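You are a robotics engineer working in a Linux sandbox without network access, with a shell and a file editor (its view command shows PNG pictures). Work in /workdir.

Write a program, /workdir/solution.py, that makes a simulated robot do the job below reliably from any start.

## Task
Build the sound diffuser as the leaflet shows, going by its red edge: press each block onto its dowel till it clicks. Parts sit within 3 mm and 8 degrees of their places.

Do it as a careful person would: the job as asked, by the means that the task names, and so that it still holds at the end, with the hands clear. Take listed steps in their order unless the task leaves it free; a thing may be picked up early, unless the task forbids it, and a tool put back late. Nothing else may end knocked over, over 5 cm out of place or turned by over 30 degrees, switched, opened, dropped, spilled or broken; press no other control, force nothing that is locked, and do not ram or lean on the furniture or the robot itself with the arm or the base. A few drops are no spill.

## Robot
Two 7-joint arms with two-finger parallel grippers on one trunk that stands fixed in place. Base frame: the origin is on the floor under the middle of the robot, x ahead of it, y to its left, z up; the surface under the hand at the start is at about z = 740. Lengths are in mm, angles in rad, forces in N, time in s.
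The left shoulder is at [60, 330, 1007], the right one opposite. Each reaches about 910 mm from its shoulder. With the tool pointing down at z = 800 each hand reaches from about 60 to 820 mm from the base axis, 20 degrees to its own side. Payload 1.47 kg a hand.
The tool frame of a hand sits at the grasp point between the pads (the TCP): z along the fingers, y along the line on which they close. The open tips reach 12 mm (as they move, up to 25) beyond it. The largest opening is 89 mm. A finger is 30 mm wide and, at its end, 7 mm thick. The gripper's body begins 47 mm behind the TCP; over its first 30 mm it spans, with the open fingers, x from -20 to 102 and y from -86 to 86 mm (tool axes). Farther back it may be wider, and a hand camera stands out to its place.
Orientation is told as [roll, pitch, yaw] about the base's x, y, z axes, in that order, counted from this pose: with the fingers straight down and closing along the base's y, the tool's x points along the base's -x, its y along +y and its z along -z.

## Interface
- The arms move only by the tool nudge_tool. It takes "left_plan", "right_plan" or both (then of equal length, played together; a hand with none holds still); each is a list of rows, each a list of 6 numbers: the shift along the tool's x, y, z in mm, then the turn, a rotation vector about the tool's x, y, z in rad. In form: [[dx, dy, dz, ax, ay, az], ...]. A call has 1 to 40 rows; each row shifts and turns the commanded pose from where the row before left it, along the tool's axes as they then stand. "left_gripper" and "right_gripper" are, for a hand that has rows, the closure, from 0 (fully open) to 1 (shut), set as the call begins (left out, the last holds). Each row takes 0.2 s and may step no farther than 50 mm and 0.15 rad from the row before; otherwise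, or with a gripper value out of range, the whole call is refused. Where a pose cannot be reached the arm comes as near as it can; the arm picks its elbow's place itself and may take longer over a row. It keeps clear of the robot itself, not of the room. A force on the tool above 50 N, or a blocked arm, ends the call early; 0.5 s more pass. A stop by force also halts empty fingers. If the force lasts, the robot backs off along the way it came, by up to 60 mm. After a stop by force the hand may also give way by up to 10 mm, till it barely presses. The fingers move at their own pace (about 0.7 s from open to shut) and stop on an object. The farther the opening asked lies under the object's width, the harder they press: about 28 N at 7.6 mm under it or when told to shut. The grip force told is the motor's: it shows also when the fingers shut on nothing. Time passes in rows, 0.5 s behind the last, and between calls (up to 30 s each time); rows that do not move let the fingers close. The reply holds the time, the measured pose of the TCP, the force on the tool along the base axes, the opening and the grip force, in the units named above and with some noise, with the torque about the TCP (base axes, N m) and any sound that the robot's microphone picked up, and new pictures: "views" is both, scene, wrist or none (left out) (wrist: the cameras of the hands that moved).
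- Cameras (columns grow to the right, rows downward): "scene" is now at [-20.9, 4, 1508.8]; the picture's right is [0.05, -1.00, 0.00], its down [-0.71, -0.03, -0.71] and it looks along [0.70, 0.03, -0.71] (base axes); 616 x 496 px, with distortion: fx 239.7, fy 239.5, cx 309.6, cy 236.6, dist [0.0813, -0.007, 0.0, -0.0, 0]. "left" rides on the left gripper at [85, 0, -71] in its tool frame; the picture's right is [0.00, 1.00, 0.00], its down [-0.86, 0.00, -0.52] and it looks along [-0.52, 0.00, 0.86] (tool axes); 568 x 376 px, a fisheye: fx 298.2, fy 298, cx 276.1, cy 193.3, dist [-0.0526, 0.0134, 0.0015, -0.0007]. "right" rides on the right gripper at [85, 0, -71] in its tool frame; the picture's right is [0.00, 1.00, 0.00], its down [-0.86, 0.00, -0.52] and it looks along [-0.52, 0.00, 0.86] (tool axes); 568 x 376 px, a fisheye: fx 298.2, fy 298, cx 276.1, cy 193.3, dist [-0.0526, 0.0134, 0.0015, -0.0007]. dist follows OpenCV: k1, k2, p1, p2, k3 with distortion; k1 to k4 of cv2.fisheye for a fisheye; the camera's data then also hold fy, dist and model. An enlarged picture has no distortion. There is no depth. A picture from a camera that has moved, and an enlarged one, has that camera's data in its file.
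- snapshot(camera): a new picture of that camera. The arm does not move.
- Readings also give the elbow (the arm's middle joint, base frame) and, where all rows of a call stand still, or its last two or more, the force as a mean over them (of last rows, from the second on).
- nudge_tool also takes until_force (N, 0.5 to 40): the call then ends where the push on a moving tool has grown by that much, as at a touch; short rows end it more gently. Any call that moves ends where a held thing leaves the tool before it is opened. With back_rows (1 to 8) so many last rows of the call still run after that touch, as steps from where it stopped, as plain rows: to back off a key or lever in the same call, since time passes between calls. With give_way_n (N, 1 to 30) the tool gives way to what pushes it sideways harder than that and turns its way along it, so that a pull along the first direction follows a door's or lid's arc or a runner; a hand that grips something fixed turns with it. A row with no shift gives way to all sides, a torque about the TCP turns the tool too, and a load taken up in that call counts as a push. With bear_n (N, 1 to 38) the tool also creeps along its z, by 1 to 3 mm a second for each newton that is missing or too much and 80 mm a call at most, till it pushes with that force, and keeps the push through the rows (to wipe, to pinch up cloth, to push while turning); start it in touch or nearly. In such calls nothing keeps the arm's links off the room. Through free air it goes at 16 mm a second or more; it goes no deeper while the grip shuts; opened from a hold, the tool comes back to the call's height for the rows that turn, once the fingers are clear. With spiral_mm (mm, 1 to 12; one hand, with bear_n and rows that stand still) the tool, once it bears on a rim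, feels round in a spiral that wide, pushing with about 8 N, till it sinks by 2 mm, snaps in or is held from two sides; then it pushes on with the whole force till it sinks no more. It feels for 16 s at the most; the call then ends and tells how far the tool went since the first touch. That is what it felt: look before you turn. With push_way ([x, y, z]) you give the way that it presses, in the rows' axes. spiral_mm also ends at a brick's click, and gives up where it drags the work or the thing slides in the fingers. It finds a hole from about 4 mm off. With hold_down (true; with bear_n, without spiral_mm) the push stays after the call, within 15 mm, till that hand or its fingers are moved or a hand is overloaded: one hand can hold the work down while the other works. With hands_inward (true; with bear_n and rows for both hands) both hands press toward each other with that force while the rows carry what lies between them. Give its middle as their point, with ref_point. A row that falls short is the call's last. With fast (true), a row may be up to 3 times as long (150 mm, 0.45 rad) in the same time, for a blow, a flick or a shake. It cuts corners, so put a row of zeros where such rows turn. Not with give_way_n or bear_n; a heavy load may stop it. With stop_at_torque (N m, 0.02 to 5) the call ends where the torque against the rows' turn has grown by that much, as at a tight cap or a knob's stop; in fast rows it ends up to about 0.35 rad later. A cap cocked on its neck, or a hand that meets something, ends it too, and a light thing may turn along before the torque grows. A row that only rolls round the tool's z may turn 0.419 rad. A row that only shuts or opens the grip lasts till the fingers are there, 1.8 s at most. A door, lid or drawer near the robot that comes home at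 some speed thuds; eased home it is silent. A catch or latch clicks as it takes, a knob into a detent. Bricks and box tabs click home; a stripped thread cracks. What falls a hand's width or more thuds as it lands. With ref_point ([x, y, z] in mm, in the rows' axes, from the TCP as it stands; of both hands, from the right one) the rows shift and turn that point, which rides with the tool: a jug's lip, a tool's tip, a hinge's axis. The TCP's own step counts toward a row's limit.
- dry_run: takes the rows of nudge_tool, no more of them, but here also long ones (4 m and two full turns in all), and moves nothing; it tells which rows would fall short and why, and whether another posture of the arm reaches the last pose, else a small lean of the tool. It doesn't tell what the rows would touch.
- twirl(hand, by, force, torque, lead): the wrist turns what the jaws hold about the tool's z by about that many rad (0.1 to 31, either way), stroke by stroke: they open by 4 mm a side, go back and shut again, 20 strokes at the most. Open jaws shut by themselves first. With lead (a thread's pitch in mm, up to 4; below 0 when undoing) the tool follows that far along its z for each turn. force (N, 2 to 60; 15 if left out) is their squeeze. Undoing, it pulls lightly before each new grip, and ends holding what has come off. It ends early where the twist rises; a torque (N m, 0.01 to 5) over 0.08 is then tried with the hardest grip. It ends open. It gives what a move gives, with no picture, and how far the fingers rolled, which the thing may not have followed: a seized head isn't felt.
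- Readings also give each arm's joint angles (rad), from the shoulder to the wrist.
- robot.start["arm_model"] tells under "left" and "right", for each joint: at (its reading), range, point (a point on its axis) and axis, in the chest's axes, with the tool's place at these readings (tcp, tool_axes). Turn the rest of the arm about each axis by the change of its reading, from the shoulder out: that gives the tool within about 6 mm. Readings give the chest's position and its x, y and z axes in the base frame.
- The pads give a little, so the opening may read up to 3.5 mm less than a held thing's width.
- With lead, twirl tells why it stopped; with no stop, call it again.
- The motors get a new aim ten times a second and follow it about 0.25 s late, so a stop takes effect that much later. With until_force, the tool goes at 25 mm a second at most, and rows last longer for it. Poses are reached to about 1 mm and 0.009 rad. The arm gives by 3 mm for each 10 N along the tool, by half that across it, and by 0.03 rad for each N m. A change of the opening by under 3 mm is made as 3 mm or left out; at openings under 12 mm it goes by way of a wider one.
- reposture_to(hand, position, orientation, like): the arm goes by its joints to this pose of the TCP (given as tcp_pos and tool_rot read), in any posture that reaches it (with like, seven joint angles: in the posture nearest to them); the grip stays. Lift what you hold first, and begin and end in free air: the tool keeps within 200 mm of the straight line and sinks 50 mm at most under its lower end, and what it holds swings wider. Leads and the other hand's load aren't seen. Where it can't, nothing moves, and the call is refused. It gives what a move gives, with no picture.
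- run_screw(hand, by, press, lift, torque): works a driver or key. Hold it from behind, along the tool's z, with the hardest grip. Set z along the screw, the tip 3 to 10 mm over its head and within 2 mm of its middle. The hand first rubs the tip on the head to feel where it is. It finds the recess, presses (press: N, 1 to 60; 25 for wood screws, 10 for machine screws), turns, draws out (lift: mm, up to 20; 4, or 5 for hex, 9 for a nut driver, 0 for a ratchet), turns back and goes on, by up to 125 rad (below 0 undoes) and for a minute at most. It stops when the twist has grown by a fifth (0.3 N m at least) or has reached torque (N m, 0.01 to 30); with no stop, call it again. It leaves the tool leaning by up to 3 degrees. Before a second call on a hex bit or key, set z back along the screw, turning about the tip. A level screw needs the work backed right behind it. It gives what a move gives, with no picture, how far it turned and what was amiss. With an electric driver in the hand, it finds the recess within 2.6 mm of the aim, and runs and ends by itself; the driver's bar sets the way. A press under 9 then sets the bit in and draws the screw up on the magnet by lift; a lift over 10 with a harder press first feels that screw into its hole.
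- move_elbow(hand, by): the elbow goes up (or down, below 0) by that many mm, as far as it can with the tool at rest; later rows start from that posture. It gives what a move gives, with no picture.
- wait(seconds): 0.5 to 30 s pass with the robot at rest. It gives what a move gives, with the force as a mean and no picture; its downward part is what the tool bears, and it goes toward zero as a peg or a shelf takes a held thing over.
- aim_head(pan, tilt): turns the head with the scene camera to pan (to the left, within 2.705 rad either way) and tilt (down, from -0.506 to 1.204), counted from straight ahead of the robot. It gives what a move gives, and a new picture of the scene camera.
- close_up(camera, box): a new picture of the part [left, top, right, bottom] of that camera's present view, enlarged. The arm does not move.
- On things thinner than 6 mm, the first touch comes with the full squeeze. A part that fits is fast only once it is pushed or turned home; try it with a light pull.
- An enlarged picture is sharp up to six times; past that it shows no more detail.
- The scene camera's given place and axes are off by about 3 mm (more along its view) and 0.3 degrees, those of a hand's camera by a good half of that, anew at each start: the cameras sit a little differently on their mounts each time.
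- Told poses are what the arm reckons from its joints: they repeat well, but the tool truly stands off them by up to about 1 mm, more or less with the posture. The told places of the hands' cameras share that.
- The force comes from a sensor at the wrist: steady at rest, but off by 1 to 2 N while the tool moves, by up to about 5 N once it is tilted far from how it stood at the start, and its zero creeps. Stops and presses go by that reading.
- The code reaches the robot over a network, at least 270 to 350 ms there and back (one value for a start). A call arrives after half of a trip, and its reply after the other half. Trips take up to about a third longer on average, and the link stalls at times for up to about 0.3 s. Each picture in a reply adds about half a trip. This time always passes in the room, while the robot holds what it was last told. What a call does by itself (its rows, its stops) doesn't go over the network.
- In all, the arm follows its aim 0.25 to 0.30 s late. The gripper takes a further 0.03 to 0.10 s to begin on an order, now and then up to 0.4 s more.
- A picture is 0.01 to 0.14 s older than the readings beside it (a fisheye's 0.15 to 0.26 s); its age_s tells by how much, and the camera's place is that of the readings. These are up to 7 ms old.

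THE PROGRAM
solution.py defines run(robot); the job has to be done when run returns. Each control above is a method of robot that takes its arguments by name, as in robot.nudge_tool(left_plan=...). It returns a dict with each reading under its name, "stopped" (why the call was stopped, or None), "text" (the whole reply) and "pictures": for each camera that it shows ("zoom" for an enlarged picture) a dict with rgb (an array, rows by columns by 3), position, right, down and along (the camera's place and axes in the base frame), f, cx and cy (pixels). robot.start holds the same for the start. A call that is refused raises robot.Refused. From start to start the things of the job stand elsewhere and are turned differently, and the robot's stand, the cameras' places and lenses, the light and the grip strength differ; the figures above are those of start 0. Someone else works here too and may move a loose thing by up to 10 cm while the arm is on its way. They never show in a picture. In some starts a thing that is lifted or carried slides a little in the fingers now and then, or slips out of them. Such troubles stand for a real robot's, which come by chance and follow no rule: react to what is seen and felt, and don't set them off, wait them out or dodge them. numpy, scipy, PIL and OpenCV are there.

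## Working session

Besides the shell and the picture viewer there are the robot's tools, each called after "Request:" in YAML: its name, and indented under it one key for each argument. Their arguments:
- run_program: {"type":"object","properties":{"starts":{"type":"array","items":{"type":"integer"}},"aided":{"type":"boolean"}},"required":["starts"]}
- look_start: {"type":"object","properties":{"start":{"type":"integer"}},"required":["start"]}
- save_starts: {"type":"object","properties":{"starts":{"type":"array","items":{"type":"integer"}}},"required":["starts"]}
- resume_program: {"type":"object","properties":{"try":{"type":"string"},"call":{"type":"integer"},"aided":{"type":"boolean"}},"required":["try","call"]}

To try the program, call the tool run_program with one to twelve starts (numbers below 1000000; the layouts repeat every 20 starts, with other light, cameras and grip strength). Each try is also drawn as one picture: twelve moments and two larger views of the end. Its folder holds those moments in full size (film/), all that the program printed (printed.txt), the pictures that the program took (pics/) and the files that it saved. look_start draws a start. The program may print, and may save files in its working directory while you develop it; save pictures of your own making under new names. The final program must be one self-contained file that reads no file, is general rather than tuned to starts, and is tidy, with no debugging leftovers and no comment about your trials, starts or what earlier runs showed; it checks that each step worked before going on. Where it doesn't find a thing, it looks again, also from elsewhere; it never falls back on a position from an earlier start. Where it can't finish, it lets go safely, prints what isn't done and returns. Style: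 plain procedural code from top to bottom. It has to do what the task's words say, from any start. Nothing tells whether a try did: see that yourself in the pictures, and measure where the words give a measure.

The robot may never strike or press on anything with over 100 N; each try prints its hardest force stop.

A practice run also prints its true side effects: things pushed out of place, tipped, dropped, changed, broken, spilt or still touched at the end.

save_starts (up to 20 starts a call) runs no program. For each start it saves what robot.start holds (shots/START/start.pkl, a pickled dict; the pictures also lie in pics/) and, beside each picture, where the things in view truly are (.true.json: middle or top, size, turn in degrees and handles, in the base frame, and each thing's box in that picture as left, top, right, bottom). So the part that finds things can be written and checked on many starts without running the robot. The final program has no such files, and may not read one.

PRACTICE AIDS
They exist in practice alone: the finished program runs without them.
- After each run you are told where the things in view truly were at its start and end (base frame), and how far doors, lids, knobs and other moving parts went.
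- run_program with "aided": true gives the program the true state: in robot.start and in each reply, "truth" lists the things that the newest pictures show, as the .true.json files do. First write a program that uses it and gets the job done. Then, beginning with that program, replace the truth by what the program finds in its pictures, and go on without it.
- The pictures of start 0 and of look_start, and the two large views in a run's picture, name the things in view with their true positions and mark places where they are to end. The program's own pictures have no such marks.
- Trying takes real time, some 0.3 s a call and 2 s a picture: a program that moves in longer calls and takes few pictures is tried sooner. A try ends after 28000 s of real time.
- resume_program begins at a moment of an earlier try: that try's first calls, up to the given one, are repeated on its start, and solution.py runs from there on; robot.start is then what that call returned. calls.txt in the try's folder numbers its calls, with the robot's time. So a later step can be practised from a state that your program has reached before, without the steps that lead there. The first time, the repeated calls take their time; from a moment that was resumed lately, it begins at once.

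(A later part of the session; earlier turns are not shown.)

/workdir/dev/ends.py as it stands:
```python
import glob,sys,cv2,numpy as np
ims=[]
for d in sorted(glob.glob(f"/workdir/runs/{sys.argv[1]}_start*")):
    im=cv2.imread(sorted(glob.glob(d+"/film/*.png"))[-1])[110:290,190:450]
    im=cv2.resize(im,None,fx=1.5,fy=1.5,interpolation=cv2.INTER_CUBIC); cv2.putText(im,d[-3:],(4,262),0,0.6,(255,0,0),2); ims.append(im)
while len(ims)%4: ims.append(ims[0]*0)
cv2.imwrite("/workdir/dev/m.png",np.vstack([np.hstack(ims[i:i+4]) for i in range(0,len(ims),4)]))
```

View /workdir/dev/m.png

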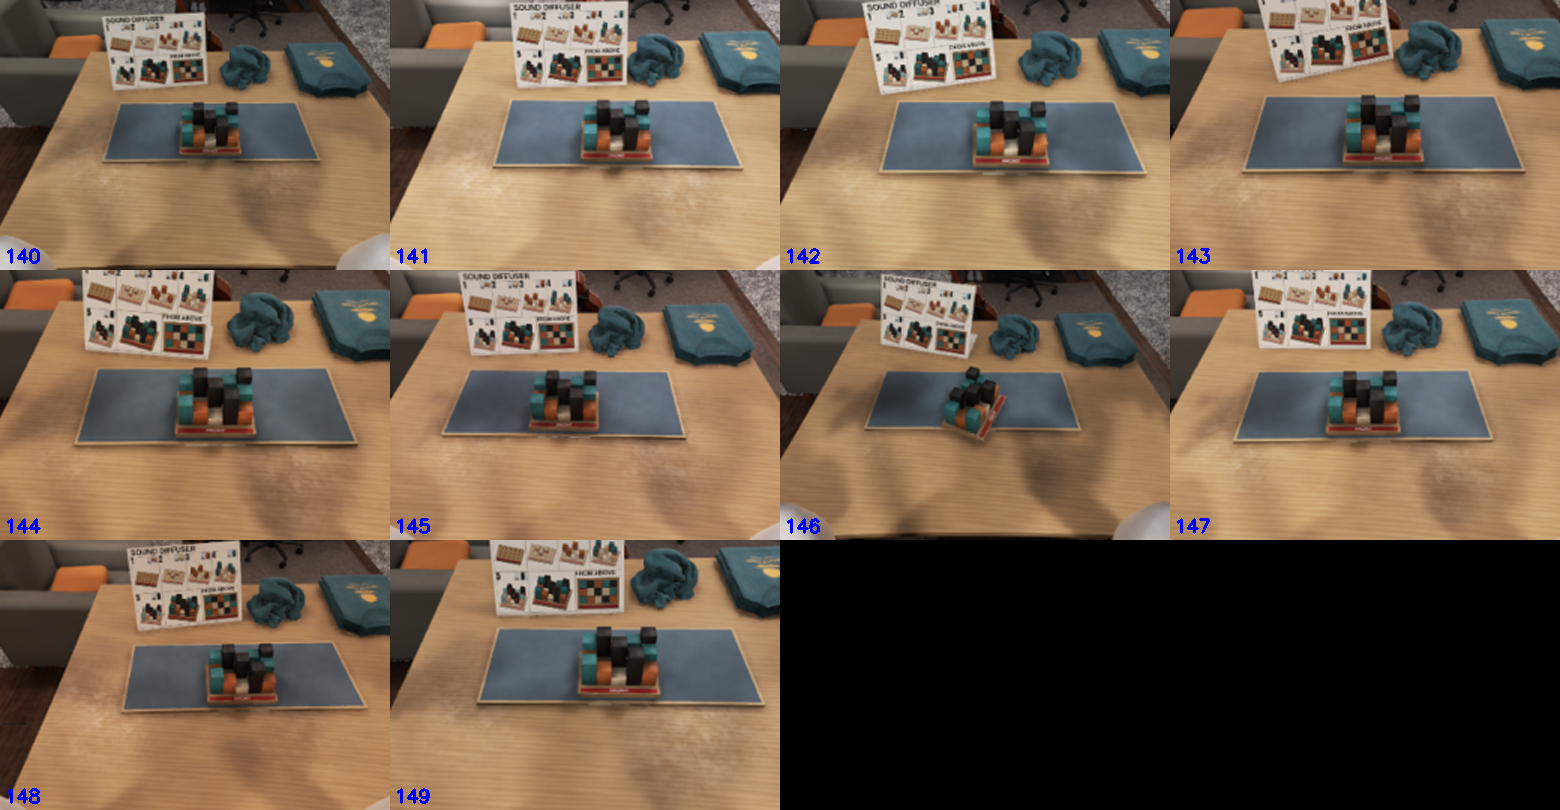

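Request:
run_program:
  starts: [150,151,152,153,154,155,156,157,158,159]

```text
start 150: the program ran to its end; ended at 2110 s after 1137 calls; force stops 0; side effects: none; picture: runs/042_start150/film.png
truly, at the start (base frame, mm): diffuser backing panel middle [595.0, -36.0, 765.0], turned -89.0 degrees; tall diffuser block middle [801.0, 45.0, 771.0], turned -2.0 degrees; tall diffuser block middle [722.0, -140.0, 771.0], turned -108.0 degrees; tall diffuser block middle [756.0, 228.0, 771.0], turned -20.0 degrees; tall diffuser block middle [770.0, -242.0, 771.0], turned -84.0 degrees; high diffuser block middle [661.0, 125.0, 792.0], turned -89.0 degrees; high diffuser block middle [664.0, -185.0, 771.0], turned 93.0 degrees; high diffuser block middle [660.0, 197.0, 792.0], turned -89.0 degrees; high diffuser block middle [648.0, -280.0, 771.0], turned 57.0 degrees; low diffuser block middle [696.0, -372.0, 771.0], turned 145.0 degrees; low diffuser block middle [699.0, 276.0, 771.0], turned -178.0 degrees; low diffuser block middle [560.0, 127.0, 771.0], turned 36.0 degrees; low diffuser block middle [560.0, -190.0, 771.0], turned 64.0 degrees; short diffuser block middle [585.0, 196.0, 767.0], turned -89.0 degrees; short diffuser block middle [571.0, -270.0, 767.0], turned 83.0 degrees; short diffuser block middle [597.0, 278.0, 767.0], turned -126.0 degrees
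truly, at the end (base frame, mm): diffuser backing panel middle [599.0, -36.0, 765.0], turned -89.0 degrees; tall diffuser block middle [569.0, -75.0, 823.0], turned 1.0 degrees; tall diffuser block middle [647.0, -113.0, 823.0], turned -89.0 degrees; tall diffuser block middle [607.0, -36.0, 823.0], turned 91.0 degrees; tall diffuser block middle [645.0, 4.0, 823.0], turned -89.0 degrees; high diffuser block middle [645.0, 43.0, 810.0], turned 1.0 degrees; high diffuser block middle [567.0, 42.0, 810.0], turned -89.0 degrees; high diffuser block middle [647.0, -74.0, 810.0], turned -90.0 degrees; high diffuser block middle [608.0, -114.0, 810.0], turned -89.0 degrees; low diffuser block middle [606.0, 42.0, 798.0], turned -89.0 degrees; low diffuser block middle [567.0, 3.0, 798.0], turned 91.0 degrees; low diffuser block middle [569.0, -114.0, 798.0], turned 1.0 degrees; short diffuser block middle [568.0, -36.0, 785.0], turned 1.0 degrees; short diffuser block middle [606.0, 3.0, 785.0], turned -89.0 degrees
Looking again: a short block is not where it was
Looking again: a block slipped out of the fingers
Looking again: a block slipped out of the fingers
Looking again: a block slipped out of the fingers
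Looking again: the left hand fell short: stopped in row 3 (left hand): the held thing left the tool; the commanded pose is now the measured one
All 15 blocks have clicked onto their dowels.

start 151: the program ran to its end; ended at 1533 s after 880 calls; force stops 0; side effects: none; picture: runs/042_start151/film.png
truly, at the start (base frame, mm): diffuser backing panel middle [614.0, -30.0, 765.0], turned -91.0 degrees; tall diffuser block middle [804.0, 63.0, 771.0], turned 9.0 degrees; tall diffuser block middle [752.0, -193.0, 804.0], turned -91.0 degrees; tall diffuser block middle [791.0, 227.0, 771.0], turned -103.0 degrees; tall diffuser block middle [788.0, -253.0, 771.0], turned -5.0 degrees; high diffuser block middle [685.0, 128.0, 792.0], turned -91.0 degrees; high diffuser block middle [689.0, -181.0, 771.0], turned 136.0 degrees; high diffuser block middle [720.0, 194.0, 771.0], turned 57.0 degrees; high diffuser block middle [676.0, -264.0, 792.0], turned -91.0 degrees; low diffuser block middle [730.0, -362.0, 771.0], turned -45.0 degrees; low diffuser block middle [734.0, 268.0, 771.0], turned 94.0 degrees; low diffuser block middle [591.0, 128.0, 771.0], turned 34.0 degrees; low diffuser block middle [602.0, -190.0, 779.0], turned -91.0 degrees; short diffuser block middle [612.0, 202.0, 767.0], turned -91.0 degrees; short diffuser block middle [609.0, -314.0, 767.0], turned 85.0 degrees; short diffuser block middle [673.0, 320.0, 767.0], turned 91.0 degrees
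truly, at the end (base frame, mm): diffuser backing panel middle [616.0, -30.0, 765.0], turned -91.0 degrees; tall diffuser block middle [661.0, -109.0, 823.0], turned -91.0 degrees; tall diffuser block middle [664.0, 8.0, 823.0], turned -91.0 degrees; tall diffuser block middle [584.0, -68.0, 823.0], turned 89.0 degrees; tall diffuser block middle [624.0, -30.0, 823.0], turned 89.0 degrees; high diffuser block middle [665.0, 47.0, 810.0], turned -91.0 degrees; high diffuser block middle [622.0, -108.0, 810.0], turned -91.0 degrees; high diffuser block middle [587.0, 49.0, 810.0], turned 89.0 degrees; high diffuser block middle [662.0, -70.0, 810.0], turned -92.0 degrees; low diffuser block middle [586.0, 10.0, 798.0], turned -91.0 degrees; low diffuser block middle [626.0, 48.0, 798.0], turned -91.0 degrees; low diffuser block middle [583.0, -107.0, 798.0], turned -91.0 degrees; low diffuser block middle [663.0, -31.0, 798.0], turned -92.0 degrees; short diffuser block middle [623.0, -69.0, 785.0], turned -1.0 degrees; short diffuser block middle [585.0, -29.0, 785.0], turned 88.0 degrees; short diffuser block middle [625.0, 9.0, 785.0], turned 89.0 degrees
Looking again: a block slipped out of the fingers
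Looking again: a block slipped out of the fingers
Looking again: a block slipped out of the fingers
All 15 blocks have clicked onto their dowels.

start 152: the program ran to its end; ended at 1153 s after 662 calls; force stops 0; side effects: none; picture: runs/042_start152/film.png
truly, at the start (base frame, mm): diffuser backing panel middle [618.0, 1.0, 765.0], turned -6.0 degrees; tall diffuser block middle [758.0, 148.0, 771.0], turned 176.0 degrees; tall diffuser block middle [778.0, -219.0, 771.0], turned 147.0 degrees; tall diffuser block middle [749.0, 227.0, 771.0], turned 88.0 degrees; tall diffuser block middle [759.0, -271.0, 804.0], turned -91.0 degrees; high diffuser block middle [678.0, 128.0, 771.0], turned 80.0 degrees; high diffuser block middle [685.0, -199.0, 792.0], turned -91.0 degrees; high diffuser block middle [689.0, 193.0, 792.0], turned -91.0 degrees; high diffuser block middle [684.0, -271.0, 792.0], turned -91.0 degrees; low diffuser block middle [695.0, -367.0, 771.0], turned -31.0 degrees; low diffuser block middle [683.0, 318.0, 771.0], turned 141.0 degrees; low diffuser block middle [607.0, 132.0, 771.0], turned 164.0 degrees; low diffuser block middle [576.0, -219.0, 771.0], turned -89.0 degrees; short diffuser block middle [604.0, 196.0, 767.0], turned -98.0 degrees; short diffuser block middle [618.0, -311.0, 767.0], turned 24.0 degrees; short diffuser block middle [585.0, 260.0, 767.0], turned -125.0 degrees
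truly, at the end (base frame, mm): diffuser backing panel middle [624.0, 1.0, 765.0], turned -6.0 degrees; tall diffuser block middle [591.0, 53.0, 823.0], turned 83.0 degrees; tall diffuser block middle [625.0, 9.0, 823.0], turned -97.0 degrees; tall diffuser block middle [707.0, 40.0, 823.0], turned 83.0 degrees; tall diffuser block middle [660.0, -34.0, 823.0], turned -97.0 degrees; high diffuser block middle [552.0, 57.0, 810.0], turned 84.0 degrees; high diffuser block middle [668.0, 44.0, 810.0], turned -96.0 degrees; high diffuser block middle [543.0, -21.0, 810.0], turned -96.0 degrees; high diffuser block middle [703.0, 1.0, 810.0], turned -96.0 degrees; low diffuser block middle [548.0, 18.0, 798.0], turned -96.0 degrees; low diffuser block middle [629.0, 48.0, 798.0], turned -7.0 degrees; low diffuser block middle [698.0, -38.0, 798.0], turned 174.0 degrees; low diffuser block middle [582.0, -25.0, 798.0], turned -96.0 degrees; short diffuser block middle [586.0, 14.0, 785.0], turned -97.0 degrees; short diffuser block middle [621.0, -29.0, 785.0], turned -7.0 degrees; short diffuser block middle [664.0, 5.0, 785.0], turned -96.0 degrees
All 15 blocks have clicked onto their dowels.

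start 153: the program ran to its end; ended at 1249 s after 711 calls; force stops 0; side effects: none; picture: runs/042_start153/film.png
truly, at the start (base frame, mm): diffuser backing panel middle [609.0, -44.0, 765.0], turned -89.0 degrees; tall diffuser block middle [802.0, 122.0, 771.0], turned -1.0 degrees; tall diffuser block middle [789.0, -90.0, 771.0], turned 80.0 degrees; tall diffuser block middle [803.0, 192.0, 771.0], turned 18.0 degrees; tall diffuser block middle [756.0, -273.0, 804.0], turned -89.0 degrees; high diffuser block middle [673.0, 117.0, 792.0], turned -89.0 degrees; high diffuser block middle [727.0, -116.0, 771.0], turned 52.0 degrees; high diffuser block middle [725.0, 217.0, 771.0], turned -180.0 degrees; high diffuser block middle [681.0, -275.0, 792.0], turned -89.0 degrees; low diffuser block middle [683.0, -347.0, 779.0], turned -89.0 degrees; low diffuser block middle [728.0, 290.0, 771.0], turned 19.0 degrees; low diffuser block middle [610.0, 130.0, 771.0], turned 120.0 degrees; low diffuser block middle [563.0, -216.0, 771.0], turned -54.0 degrees; short diffuser block middle [596.0, 188.0, 767.0], turned -89.0 degrees; short diffuser block middle [606.0, -276.0, 767.0], turned -89.0 degrees; short diffuser block middle [557.0, 309.0, 767.0], turned 74.0 degrees
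truly, at the end (base frame, mm): diffuser backing panel middle [610.0, -44.0, 765.0], turned -89.0 degrees; tall diffuser block middle [659.0, -121.0, 823.0], turned 1.0 degrees; tall diffuser block middle [580.0, -84.0, 823.0], turned -89.0 degrees; tall diffuser block middle [619.0, -44.0, 823.0], turned 91.0 degrees; tall diffuser block middle [657.0, -4.0, 823.0], turned -89.0 degrees; high diffuser block middle [578.0, 33.0, 810.0], turned -89.0 degrees; high diffuser block middle [658.0, -82.0, 810.0], turned -89.0 degrees; high diffuser block middle [620.0, -122.0, 810.0], turned -179.0 degrees; high diffuser block middle [656.0, 35.0, 810.0], turned -89.0 degrees; low diffuser block middle [581.0, -123.0, 798.0], turned 91.0 degrees; low diffuser block middle [579.0, -6.0, 798.0], turned 1.0 degrees; low diffuser block middle [617.0, 34.0, 798.0], turned -89.0 degrees; short diffuser block middle [580.0, -45.0, 785.0], turned -89.0 degrees; short diffuser block middle [618.0, -5.0, 785.0], turned 91.0 degrees
All 15 blocks have clicked onto their dowels.

start 154: the program ran to its end; ended at 1285 s after 752 calls; force stops 0; side effects: none; picture: runs/042_start154/film.png
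truly, at the start (base frame, mm): diffuser backing panel middle [586.0, -35.0, 765.0], turned -173.0 degrees; tall diffuser block middle [806.0, 62.0, 771.0], turned 18.0 degrees; tall diffuser block middle [785.0, -173.0, 771.0], turned -1.0 degrees; tall diffuser block middle [787.0, 219.0, 771.0], turned -75.0 degrees; tall diffuser block middle [753.0, -279.0, 804.0], turned -91.0 degrees; high diffuser block middle [731.0, 128.0, 771.0], turned 5.0 degrees; high diffuser block middle [702.0, -172.0, 771.0], turned 68.0 degrees; high diffuser block middle [688.0, 186.0, 792.0], turned -91.0 degrees; high diffuser block middle [678.0, -278.0, 792.0], turned -91.0 degrees; low diffuser block middle [652.0, -414.0, 771.0], turned -78.0 degrees; low diffuser block middle [691.0, 309.0, 771.0], turned 18.0 degrees; low diffuser block middle [582.0, 131.0, 771.0], turned 164.0 degrees; low diffuser block middle [604.0, -204.0, 779.0], turned -91.0 degrees; short diffuser block middle [634.0, 200.0, 767.0], turned -106.0 degrees; short diffuser block middle [572.0, -292.0, 767.0], turned -33.0 degrees; short diffuser block middle [595.0, 301.0, 767.0], turned -34.0 degrees
truly, at the end (base frame, mm): diffuser backing panel middle [589.0, -35.0, 765.0], turned -173.0 degrees; tall diffuser block middle [517.0, -91.0, 823.0], turned 7.0 degrees; tall diffuser block middle [590.0, -43.0, 823.0], turned 7.0 degrees; tall diffuser block middle [546.0, -9.0, 823.0], turned -83.0 degrees; tall diffuser block middle [633.0, -77.0, 823.0], turned -83.0 degrees; high diffuser block middle [512.0, -53.0, 810.0], turned 7.0 degrees; high diffuser block middle [556.0, -87.0, 810.0], turned -83.0 degrees; high diffuser block middle [662.0, 5.0, 810.0], turned -83.0 degrees; high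 diffuser block middle [672.0, -72.0, 810.0], turned -83.0 degrees; low diffuser block middle [624.0, 0.0, 798.0], turned -83.0 degrees; low diffuser block middle [507.0, -14.0, 798.0], turned 97.0 degrees; low diffuser block middle [594.0, -82.0, 798.0], turned -83.0 degrees; low diffuser block middle [667.0, -34.0, 798.0], turned -83.0 degrees; short diffuser block middle [628.0, -38.0, 785.0], turned -83.0 degrees
All 15 blocks have clicked onto their dowels.

start 155: the program ran to its end; ended at 1222 s after 693 calls; force stops 0; side effects: none; picture: runs/042_start155/film.png
truly, at the start (base frame, mm): diffuser backing panel middle [613.0, -67.0, 765.0], turned -92.0 degrees; tall diffuser block middle [759.0, 110.0, 804.0], turned -90.0 degrees; tall diffuser block middle [754.0, -153.0, 771.0], turned -148.0 degrees; tall diffuser block middle [797.0, 215.0, 771.0], turned -70.0 degrees; tall diffuser block middle [759.0, -282.0, 804.0], turned -90.0 degrees; high diffuser block middle [684.0, 110.0, 792.0], turned -90.0 degrees; high diffuser block middle [684.0, -210.0, 792.0], turned -90.0 degrees; high diffuser block middle [699.0, 186.0, 771.0], turned -144.0 degrees; high diffuser block middle [684.0, -282.0, 792.0], turned -90.0 degrees; low diffuser block middle [737.0, -371.0, 771.0], turned -31.0 degrees; low diffuser block middle [686.0, 294.0, 771.0], turned -136.0 degrees; low diffuser block middle [624.0, 116.0, 771.0], turned 178.0 degrees; low diffuser block middle [564.0, -226.0, 771.0], turned -96.0 degrees; short diffuser block middle [621.0, 174.0, 767.0], turned 111.0 degrees; short diffuser block middle [596.0, -291.0, 767.0], turned 50.0 degrees; short diffuser block middle [557.0, 272.0, 767.0], turned 10.0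 degrees
truly, at the end (base frame, mm): diffuser backing panel middle [616.0, -67.0, 765.0], turned -92.0 degrees; tall diffuser block middle [624.0, -67.0, 823.0], turned -92.0 degrees; tall diffuser block middle [661.0, -146.0, 823.0], turned -92.0 degrees; tall diffuser block middle [584.0, -105.0, 823.0], turned 88.0 degrees; tall diffuser block middle [664.0, -29.0, 823.0], turned -92.0 degrees; high diffuser block middle [666.0, 10.0, 810.0], turned -92.0 degrees; high diffuser block middle [622.0, -145.0, 810.0], turned -92.0 degrees; high diffuser block middle [662.0, -107.0, 810.0], turned 88.0 degrees; high diffuser block middle [588.0, 12.0, 810.0], turned -92.0 degrees; low diffuser block middle [583.0, -144.0, 798.0], turned -91.0 degrees; low diffuser block middle [663.0, -68.0, 798.0], turned -2.0 degrees; low diffuser block middle [587.0, -27.0, 798.0], turned -2.0 degrees; low diffuser block middle [627.0, 11.0, 798.0], turned -92.0 degrees; short diffuser block middle [585.0, -66.0, 785.0], turned 178.0 degrees; short diffuser block middle [623.0, -106.0, 785.0], turned 88.0 degrees; short diffuser block middle [626.0, -28.0, 785.0], turned -1.0 degrees
Looking again: a low block is not where it was
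All 15 blocks have clicked onto their dowels.

start 156: the program ran to its end; ended at 1359 s after 765 calls; force stops 0; side effects: none; picture: runs/042_start156/film.png
truly, at the start (base frame, mm): diffuser backing panel middle [604.0, 81.0, 765.0], turned -93.0 degrees; tall diffuser block middle [800.0, 215.0, 771.0], turned -6.0 degrees; tall diffuser block middle [771.0, -34.0, 771.0], turned 96.0 degrees; tall diffuser block middle [769.0, 328.0, 771.0], turned 155.0 degrees; tall diffuser block middle [744.0, -113.0, 771.0], turned -76.0 degrees; high diffuser block middle [679.0, 238.0, 792.0], turned -93.0 degrees; high diffuser block middle [664.0, -82.0, 792.0], turned -93.0 degrees; high diffuser block middle [667.0, 308.0, 771.0], turned -1.0 degrees; high diffuser block middle [674.0, -157.0, 771.0], turned -154.0 degrees; low diffuser block middle [639.0, -270.0, 771.0], turned -46.0 degrees; low diffuser block middle [655.0, 383.0, 771.0], turned 140.0 degrees; low diffuser block middle [589.0, 230.0, 771.0], turned -164.0 degrees; low diffuser block middle [593.0, -67.0, 771.0], turned -145.0 degrees; short diffuser block middle [607.0, 313.0, 767.0], turned -93.0 degrees; short diffuser block middle [578.0, -211.0, 767.0], turned -120.0 degrees; short diffuser block middle [593.0, 376.0, 767.0], turned 86.0 degrees
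truly, at the end (base frame, mm): diffuser backing panel middle [605.0, 81.0, 765.0], turned -93.0 degrees; tall diffuser block middle [655.0, 118.0, 823.0], turned 87.0 degrees; tall diffuser block middle [573.0, 44.0, 823.0], turned -3.0 degrees; tall diffuser block middle [649.0, 1.0, 823.0], turned 87.0 degrees; tall diffuser block middle [614.0, 81.0, 823.0], turned -93.0 degrees; high diffuser block middle [651.0, 40.0, 810.0], turned -93.0 degrees; high diffuser block middle [610.0, 3.0, 810.0], turned -92.0 degrees; high diffuser block middle [657.0, 157.0, 810.0], turned 87.0 degrees; high diffuser block middle [579.0, 161.0, 810.0], turned 87.0 degrees; low diffuser block middle [577.0, 122.0, 798.0], turned -93.0 degrees; low diffuser block middle [571.0, 5.0, 798.0], turned 87.0 degrees; low diffuser block middle [653.0, 79.0, 798.0], turned 87.0 degrees; low diffuser block middle [618.0, 159.0, 798.0], turned 87.0 degrees; short diffuser block middle [575.0, 83.0, 785.0], turned -93.0 degrees; short diffuser block middle [612.0, 42.0, 785.0], turned -93.0 degrees; short diffuser block middle [616.0, 120.0, 785.0], turned 87.0 degrees
Looking again: a short block is not where it was
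All 15 blocks have clicked onto their dowels.

start 157: the program ran to its end; ended at 1243 s after 712 calls; force stops 0; side effects: none; picture: runs/042_start157/film.png
truly, at the start (base frame, mm): diffuser backing panel middle [616.0, -50.0, 765.0], turned -90.0 degrees; tall diffuser block middle [802.0, 80.0, 771.0], turned 10.0 degrees; tall diffuser block middle [759.0, -174.0, 771.0], turned 150.0 degrees; tall diffuser block middle [759.0, 182.0, 804.0], turned -90.0 degrees; tall diffuser block middle [799.0, -294.0, 771.0], turned -33.0 degrees; high diffuser block middle [684.0, 110.0, 792.0], turned -90.0 degrees; high diffuser block middle [742.0, -111.0, 771.0], turned -25.0 degrees; high diffuser block middle [698.0, 191.0, 771.0], turned -134.0 degrees; high diffuser block middle [684.0, -282.0, 792.0], turned -90.0 degrees; low diffuser block middle [635.0, -349.0, 771.0], turned 128.0 degrees; low diffuser block middle [724.0, 319.0, 771.0], turned 96.0 degrees; low diffuser block middle [612.0, 120.0, 771.0], turned 114.0 degrees; low diffuser block middle [609.0, -210.0, 779.0], turned -90.0 degrees; short diffuser block middle [609.0, 182.0, 767.0], turned -90.0 degrees; short diffuser block middle [609.0, -282.0, 767.0], turned -90.0 degrees; short diffuser block middle [586.0, 272.0, 767.0], turned 135.0 degrees
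truly, at the end (base frame, mm): diffuser backing panel middle [618.0, -50.0, 765.0], turned -90.0 degrees; tall diffuser block middle [665.0, -11.0, 823.0], turned -90.0 degrees; tall diffuser block middle [666.0, -128.0, 823.0], turned -90.0 degrees; tall diffuser block middle [626.0, -50.0, 823.0], turned -90.0 degrees; tall diffuser block middle [588.0, -89.0, 823.0], turned -90.0 degrees; high diffuser block middle [587.0, 28.0, 810.0], turned -90.0 degrees; high diffuser block middle [666.0, -89.0, 810.0], turned -90.0 degrees; high diffuser block middle [627.0, -128.0, 810.0], turned 180.0 degrees; high diffuser block middle [665.0, 28.0, 810.0], turned -90.0 degrees; low diffuser block middle [588.0, -128.0, 798.0], turned 0.0 degrees; low diffuser block middle [626.0, 28.0, 798.0], turned 90.0 degrees; low diffuser block middle [587.0, -11.0, 798.0], turned 0.0 degrees; low diffuser block middle [665.0, -50.0, 798.0], turned -90.0 degrees; short diffuser block middle [627.0, -89.0, 785.0], turned -91.0 degrees; short diffuser block middle [587.0, -50.0, 785.0], turned -90.0 degrees; short diffuser block middle [626.0, -11.0, 785.0], turned -180.0 degrees
Looking again: a high block is not where it was
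All 15 blocks have clicked onto their dowels.

start 158: the program ran to its end; ended at 1127 s after 653 calls; force stops 0; side effects: none; picture: runs/042_start158/film.png
truly, at the start (base frame, mm): diffuser backing panel middle [586.0, -40.0, 765.0], turned 174.0 degrees; tall diffuser block middle [810.0, 74.0, 771.0], turned -47.0 degrees; tall diffuser block middle [760.0, -131.0, 771.0], turned -5.0 degrees; tall diffuser block middle [789.0, 238.0, 771.0], turned 61.0 degrees; tall diffuser block middle [760.0, -255.0, 804.0], turned -88.0 degrees; high diffuser block middle [673.0, 134.0, 792.0], turned -88.0 degrees; high diffuser block middle [683.0, -186.0, 792.0], turned -88.0 degrees; high diffuser block middle [671.0, 206.0, 792.0], turned -88.0 degrees; high diffuser block middle [685.0, -258.0, 792.0], turned -88.0 degrees; low diffuser block middle [664.0, -365.0, 771.0], turned 153.0 degrees; low diffuser block middle [670.0, 266.0, 771.0], turned -15.0 degrees; low diffuser block middle [562.0, 96.0, 771.0], turned 124.0 degrees; low diffuser block middle [587.0, -206.0, 771.0], turned -115.0 degrees; short diffuser block middle [574.0, 179.0, 767.0], turned 125.0 degrees; short diffuser block middle [614.0, -274.0, 767.0], turned -103.0 degrees; short diffuser block middle [576.0, 261.0, 767.0], turned -82.0 degrees
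truly, at the end (base frame, mm): diffuser backing panel middle [589.0, -40.0, 765.0], turned 174.0 degrees; tall diffuser block middle [507.0, -79.0, 823.0], turned 85.0 degrees; tall diffuser block middle [553.0, -5.0, 823.0], turned -96.0 degrees; tall diffuser block middle [588.0, -48.0, 823.0], turned 84.0 degrees; tall diffuser block middle [623.0, -91.0, 823.0], turned -96.0 degrees; high diffuser block middle [662.0, -94.0, 810.0], turned -95.0 degrees; high diffuser block middle [546.0, -83.0, 810.0], turned 174.0 degrees; high diffuser block middle [670.0, -17.0, 810.0], turned -95.0 degrees; high diffuser block middle [511.0, -40.0, 810.0], turned -96.0 degrees; low diffuser block middle [584.0, -87.0, 798.0], turned -6.0 degrees; low diffuser block middle [514.0, -2.0, 798.0], turned 84.0 degrees; low diffuser block middle [666.0, -56.0, 798.0], turned -96.0 degrees; low diffuser block middle [631.0, -13.0, 798.0], turned -96.0 degrees; short diffuser block middle [549.0, -44.0, 785.0], turned -96.0 degrees; short diffuser block middle [627.0, -52.0, 785.0], turned -95.0 degrees
All 15 blocks have clicked onto their dowels.

start 159: the program ran to its end; ended at 1367 s after 774 calls; force stops 0; side effects: none; picture: runs/042_start159/film.png
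truly, at the start (base frame, mm): diffuser backing panel middle [614.0, -47.0, 765.0], turned -90.0 degrees; tall diffuser block middle [766.0, 138.0, 771.0], turned -5.0 degrees; tall diffuser block middle [766.0, -101.0, 771.0], turned 77.0 degrees; tall diffuser block middle [821.0, 224.0, 771.0], turned -20.0 degrees; tall diffuser block middle [755.0, -280.0, 804.0], turned -90.0 degrees; high diffuser block middle [681.0, 124.0, 771.0], turned 78.0 degrees; high diffuser block middle [680.0, -207.0, 792.0], turned -90.0 degrees; high diffuser block middle [684.0, 185.0, 792.0], turned -90.0 degrees; high diffuser block middle [669.0, -288.0, 771.0], turned 26.0 degrees; low diffuser block middle [707.0, -356.0, 771.0], turned 40.0 degrees; low diffuser block middle [739.0, 263.0, 771.0], turned 125.0 degrees; low diffuser block middle [617.0, 130.0, 771.0], turned 105.0 degrees; low diffuser block middle [616.0, -191.0, 771.0], turned 162.0 degrees; short diffuser block middle [566.0, 198.0, 767.0], turned 93.0 degrees; short diffuser block middle [605.0, -279.0, 767.0], turned -90.0 degrees; short diffuser block middle [600.0, 273.0, 767.0], turned -32.0 degrees
truly, at the end (base frame, mm): diffuser backing panel middle [617.0, -47.0, 765.0], turned -91.0 degrees; tall diffuser block middle [664.0, -126.0, 823.0], turned -1.0 degrees; tall diffuser block middle [586.0, -86.0, 823.0], turned -91.0 degrees; tall diffuser block middle [626.0, -47.0, 823.0], turned 89.0 degrees; tall diffuser block middle [665.0, -9.0, 823.0], turned -91.0 degrees; high diffuser block middle [625.0, -125.0, 810.0], turned 179.0 degrees; high diffuser block middle [666.0, 30.0, 810.0], turned -90.0 degrees; high diffuser block middle [664.0, -87.0, 810.0], turned -91.0 degrees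; high diffuser block middle [588.0, 31.0, 810.0], turned -91.0 degrees; low diffuser block middle [587.0, -8.0, 798.0], turned -91.0 degrees; low diffuser block middle [586.0, -125.0, 798.0], turned -90.0 degrees; low diffuser block middle [627.0, 31.0, 798.0], turned -91.0 degrees; short diffuser block middle [626.0, -8.0, 785.0], turned -91.0 degrees; short diffuser block middle [587.0, -47.0, 785.0], turned 0.0 degrees
All 15 blocks have clicked onto their dowels.
```

```bash
cd /workdir; md5sum solution.py; wc solution.py; python dev/ends.py 042; ls -la dev/m.png; ls
```

```text
db3abd744395780688c58925177ca338  solution.py
 1608 11193 80617 solution.py
-rw-r--r-- 1 agent agent 1244266 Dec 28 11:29 dev/m.png
__pycache__
dev
pics
runs
shots
solution.py
start0
```

View /workdir/dev/m.png

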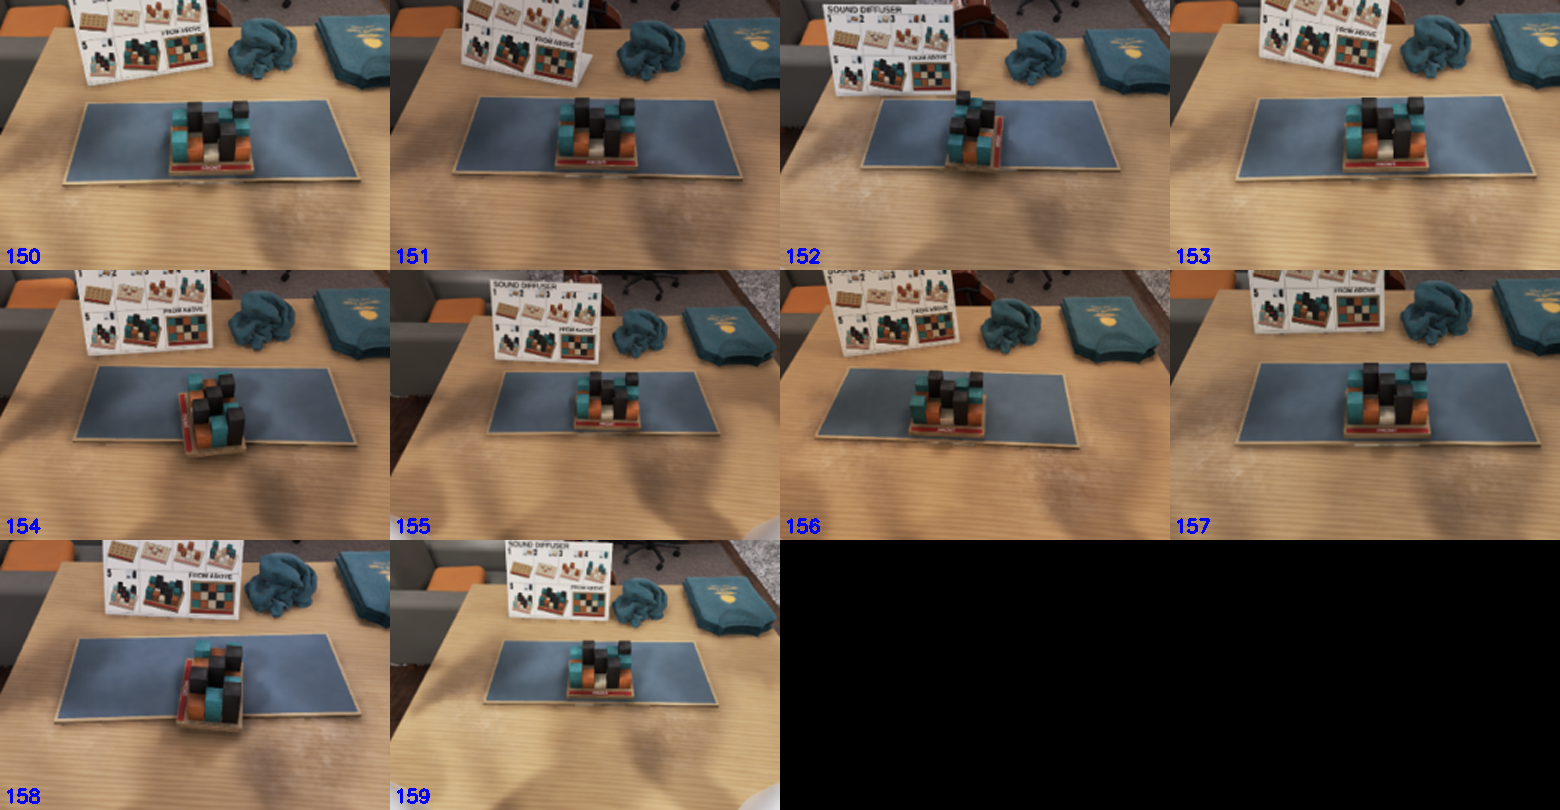

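```bash
cd /workdir; ls runs | tail -30; sed -n 1,140p solution.py
```

```text
039_start126
039_start135
039_start36
039_start62
039_start69
039_start76
039_start84
039_start87
040_start62
040_start84
041_start140
041_start141
041_start142
041_start143
041_start144
041_start145
041_start146
041_start147
041_start148
041_start149
042_start150
042_start151
042_start152
042_start153
042_start154
042_start155
042_start156
042_start157
042_start158
042_start159
"""Builds the sound diffuser: reads the leaflet, stands the blocks hole down, presses each onto its dowel.

Lengths are in mm, angles in rad. A pose is a place p and a rotation matrix R. A box is (p, R, half sizes).
A block's own z runs from its hole to its top; the panel's own y runs away from its red edge.
"""
import itertools
import re

import cv2
import numpy as np
from scipy import ndimage
from scipy.spatial.transform import Rotation

# Colours; the first four are also the kinds of block, in the order of the leaflet's steps.
CREAM, ORANGE, TEAL, BLACK, WOOD, MAT, RED, UNSEEN = range(8)
NAMES = ["short", "low", "high", "tall"]
LENGTHS = [30.0, 55.0, 80.0, 105.0]
COUNTS = [3, 4, 4, 4]
WIDTH, PITCH, DOWEL = 38.0, 39.0, 9.0
TABLE, BOARD, PANEL_TOP = 740.0, 752.0, 770.0
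EYE, UP = np.eye(3), np.array([0.0, 0.0, 1.0])
DOWN = np.diag([-1.0, 1.0, -1.0])
QUARTERS = Rotation.from_rotvec(np.outer(np.arange(4) * np.pi / 2, UP)).as_matrix()
CAMERA = np.array([85.0, 0.0, -71.0])
SIDES = {"left": 1, "right": -1}
# The panel's plate and red stripe as (middle, half sizes, colour), from the middle of its top face.
PANEL_PARTS = [(np.array([0, 0, -9.0]), np.array([107, 77.5, 9.0]), WOOD),
               (np.array([0, -67.25, 0.0]), np.array([100.55, 7.55, 0.01]), RED)]
MIDDLE_ROW = 8.5
BOARD_HALF = np.array([150.0, 370.0, 6.0])

now = {}       # the newest readings
arms = {}      # for each hand: its joints' axes, the pose last commanded and the block it holds
casts = {}     # for each camera: how warm it shows the mat
world = {}     # the board, the panel and the leaflet's place
sounds = []    # the snaps and pops heard at the block in work
heard = {}     # how many snaps and pops were heard in all
misses = []    # the tool poses at which the fingers failed to take a block
blocks = []    # every block found: kind, p, R, whether its hole's end is known; once seated, its cell and the pops till then


class Trouble(Exception):
    """A step did not go as expected; the work goes on after a fresh look at the table."""


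# ---------------------------------------------------------------- geometry

def turn(axis, angle=1.0):
    return Rotation.from_rotvec(np.multiply.outer(angle, np.asarray(axis, float))).as_matrix()


def turn_vector(R):
    return Rotation.from_matrix(R).as_rotvec()


def unit(v):
    return v / (np.linalg.norm(v, axis=-1, keepdims=True) + 1e-12)


def tilt_of(R):
    """The angle between a tool's z and straight down."""
    return np.arccos(np.clip(-R[..., 2, 2], -1, 1))


def half_of(kind):
    return np.array([WIDTH, WIDTH, LENGTHS[kind]]) / 2


def box_of(block):
    return block["p"], block["R"], half_of(block["kind"])


def upright(block):
    return block["R"][2, 2] > 0.7


def placed(boxes, p, R):
    return [(p + R @ c, R @ Q, half) for c, Q, half in boxes]


def gaps(these, those):
    """The widest gap along any separating axis between each of these boxes and each of those."""
    a, A, ha = (np.array(x)[:, None] for x in zip(*these))
    b, B, hb = (np.array(x)[None] for x in zip(*those))
    A, B = np.broadcast_arrays(A.swapaxes(-1, -2), B.swapaxes(-1, -2))
    crossed = np.cross(A[:, :, :, None], B[:, :, None]).reshape(*A.shape[:2], 9, 3)
    axes = unit(np.concatenate([A, B, crossed + 1e-6 * A[:, :, :1]], axis=2))
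    reach = sum((np.abs(axes @ M.swapaxes(-1, -2)) * h[:, :, None]).sum(-1) for M, h in ((A, ha), (B, hb)))
    return (np.abs((axes * (a - b)[:, :, None]).sum(-1)) - reach).max(-1)


def screened(eye, points, boxes):
    """Which of the points are hidden from the eye by one of the boxes."""
    hidden = np.zeros(len(points), bool)
    for p, R, half in boxes:
        start, way = (eye - p) @ R, (points - eye) @ R + 1e-9
        a, b = (-half - start) / way, (half - start) / way
        enter, leave = np.minimum(a, b).max(1), np.maximum(a, b).min(1)
        hidden |= (enter < leave) & (enter > 0) & (enter < 0.995)
    return hidden


def tip_of(opening):
    """How far the finger tips reach beyond the TCP."""
    return np.sqrt(55 ** 2 - (opening / 2 - 9) ** 2) - 30


def pressing_tip(R):
    """From the TCP to the lowest part of the shut finger tips, for a tool that is turned by R."""
    return R @ [-15 * np.clip(12 * R[2, 0], -1, 1), 0, tip_of(0)]


def hand_boxes(opening):
    """The hand in its tool frame: tips, pads, links and knuckles in pairs, then body, plug, wrist and camera."""
    y, z = opening / 2, tip_of(opening)
    pairs = [(15, y, y + 7, z - 9, z), (16, y, y + 14, z - 38, z - 8), (17, y - 2, y + 20, z - 54, z - 36),
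             (12, y, 57 + 0.7 * y, -85, z - 52)]
    spans = [(-x, x, s * y0, s * y1, z0, z1) for x, y0, y1, z0, z1 in pairs for s in (1, -1)]
    spans += [(-22, 22, -51, 51, -80, -46), (-38, 38, -51, 51, -230, -70), (-59, -30, -28, 28, -122, -78),
              (-70, 70, -70, 70, -310, -205), (37, 95, -14, 14, -132, -88), (71, 111, -23, 23, -101, -60)]
    return [(s.mean(1), EYE, np.ptp(s, axis=1) / 2) for s in np.array(spans, float).reshape(-1, 3, 2)]


# ---------------------------------------------------------------- pictures

def project(pic, points):
    d = np.asarray(points, float) - pic["position"]
    x, y, z = d @ pic["right"], d @ pic["down"], d @ pic["along"]
    k = pic.get("dist")
    if k is not None and pic["model"] == "fisheye":
        r = np.hypot(x, y) + 1e-9
        t = np.minimum(np.arctan2(r, z), 1.7)
        scale = t * np.polyval([k[3], k[2], k[1], k[0], 1], t * t) / r
    else:
        z = np.maximum(z, 1.0)
        scale = 1 / z if k is None else np.polyval([k[4], k[1], k[0], 1], np.minimum((x * x + y * y) / z ** 2, 4)) / z
    return np.stack([pic["cx"] + pic["f"] * x * scale, pic["cy"] + pic.get("fy", pic["f"]) * y * scale], -1)


def sample(image, spots):
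```

```bash
cd /workdir; for d in runs/041_* runs/042_*; do echo "== $d"; sort $d/printed.txt | uniq -c | sort -rn | grep -vi "clicked on\|^ *[0-9]* *$" | cut -c1-170 | head -8; done; ls runs/042_start150
```

```text
== runs/041_start140
      1 Looking again: a block slipped out of the fingers
== runs/041_start141
      2 Looking again: a block slipped out of the fingers
== runs/041_start142
      1 Looking again: a short block is not where it was
== runs/041_start143
      1 Looking again: the block is not seen in the fingers
      1 Looking again: a low block is not where it was
      1 Looking again: a block slipped out of the fingers
== runs/041_start144
== runs/041_start145
      2 Looking again: a block slipped out of the fingers
      1 Looking again: the right hand fell short: stopped in row 3 (right hand): the held thing left the tool; the commanded pose is now the measured one
== runs/041_start146
== runs/041_start147
      1 Looking again: a short block is not where it was
      1 Looking again: a low block is not where it was
== runs/041_start148
      1 Looking again: the right hand fell short: stopped in row 3 (right hand): the held thing left the tool; the commanded pose is now the measured one
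      1 Looking again: a block slipped out of the fingers
== runs/041_start149
      2 Looking again: a low block is not where it was
== runs/042_start150
      3 Looking again: a block slipped out of the fingers
      1 Looking again: the left hand fell short: stopped in row 3 (left hand): the held thing left the tool; the commanded pose is now the measured one
      1 Looking again: a short block is not where it was
== runs/042_start151
      3 Looking again: a block slipped out of the fingers
== runs/042_start152
== runs/042_start153
== runs/042_start154
== runs/042_start155
      1 Looking again: a low block is not where it was
== runs/042_start156
      1 Looking again: a short block is not where it was
== runs/042_start157
      1 Looking again: a high block is not where it was
== runs/042_start158
== runs/042_start159
calls.txt
film
film.png
pics
printed.txt
solution.py
```

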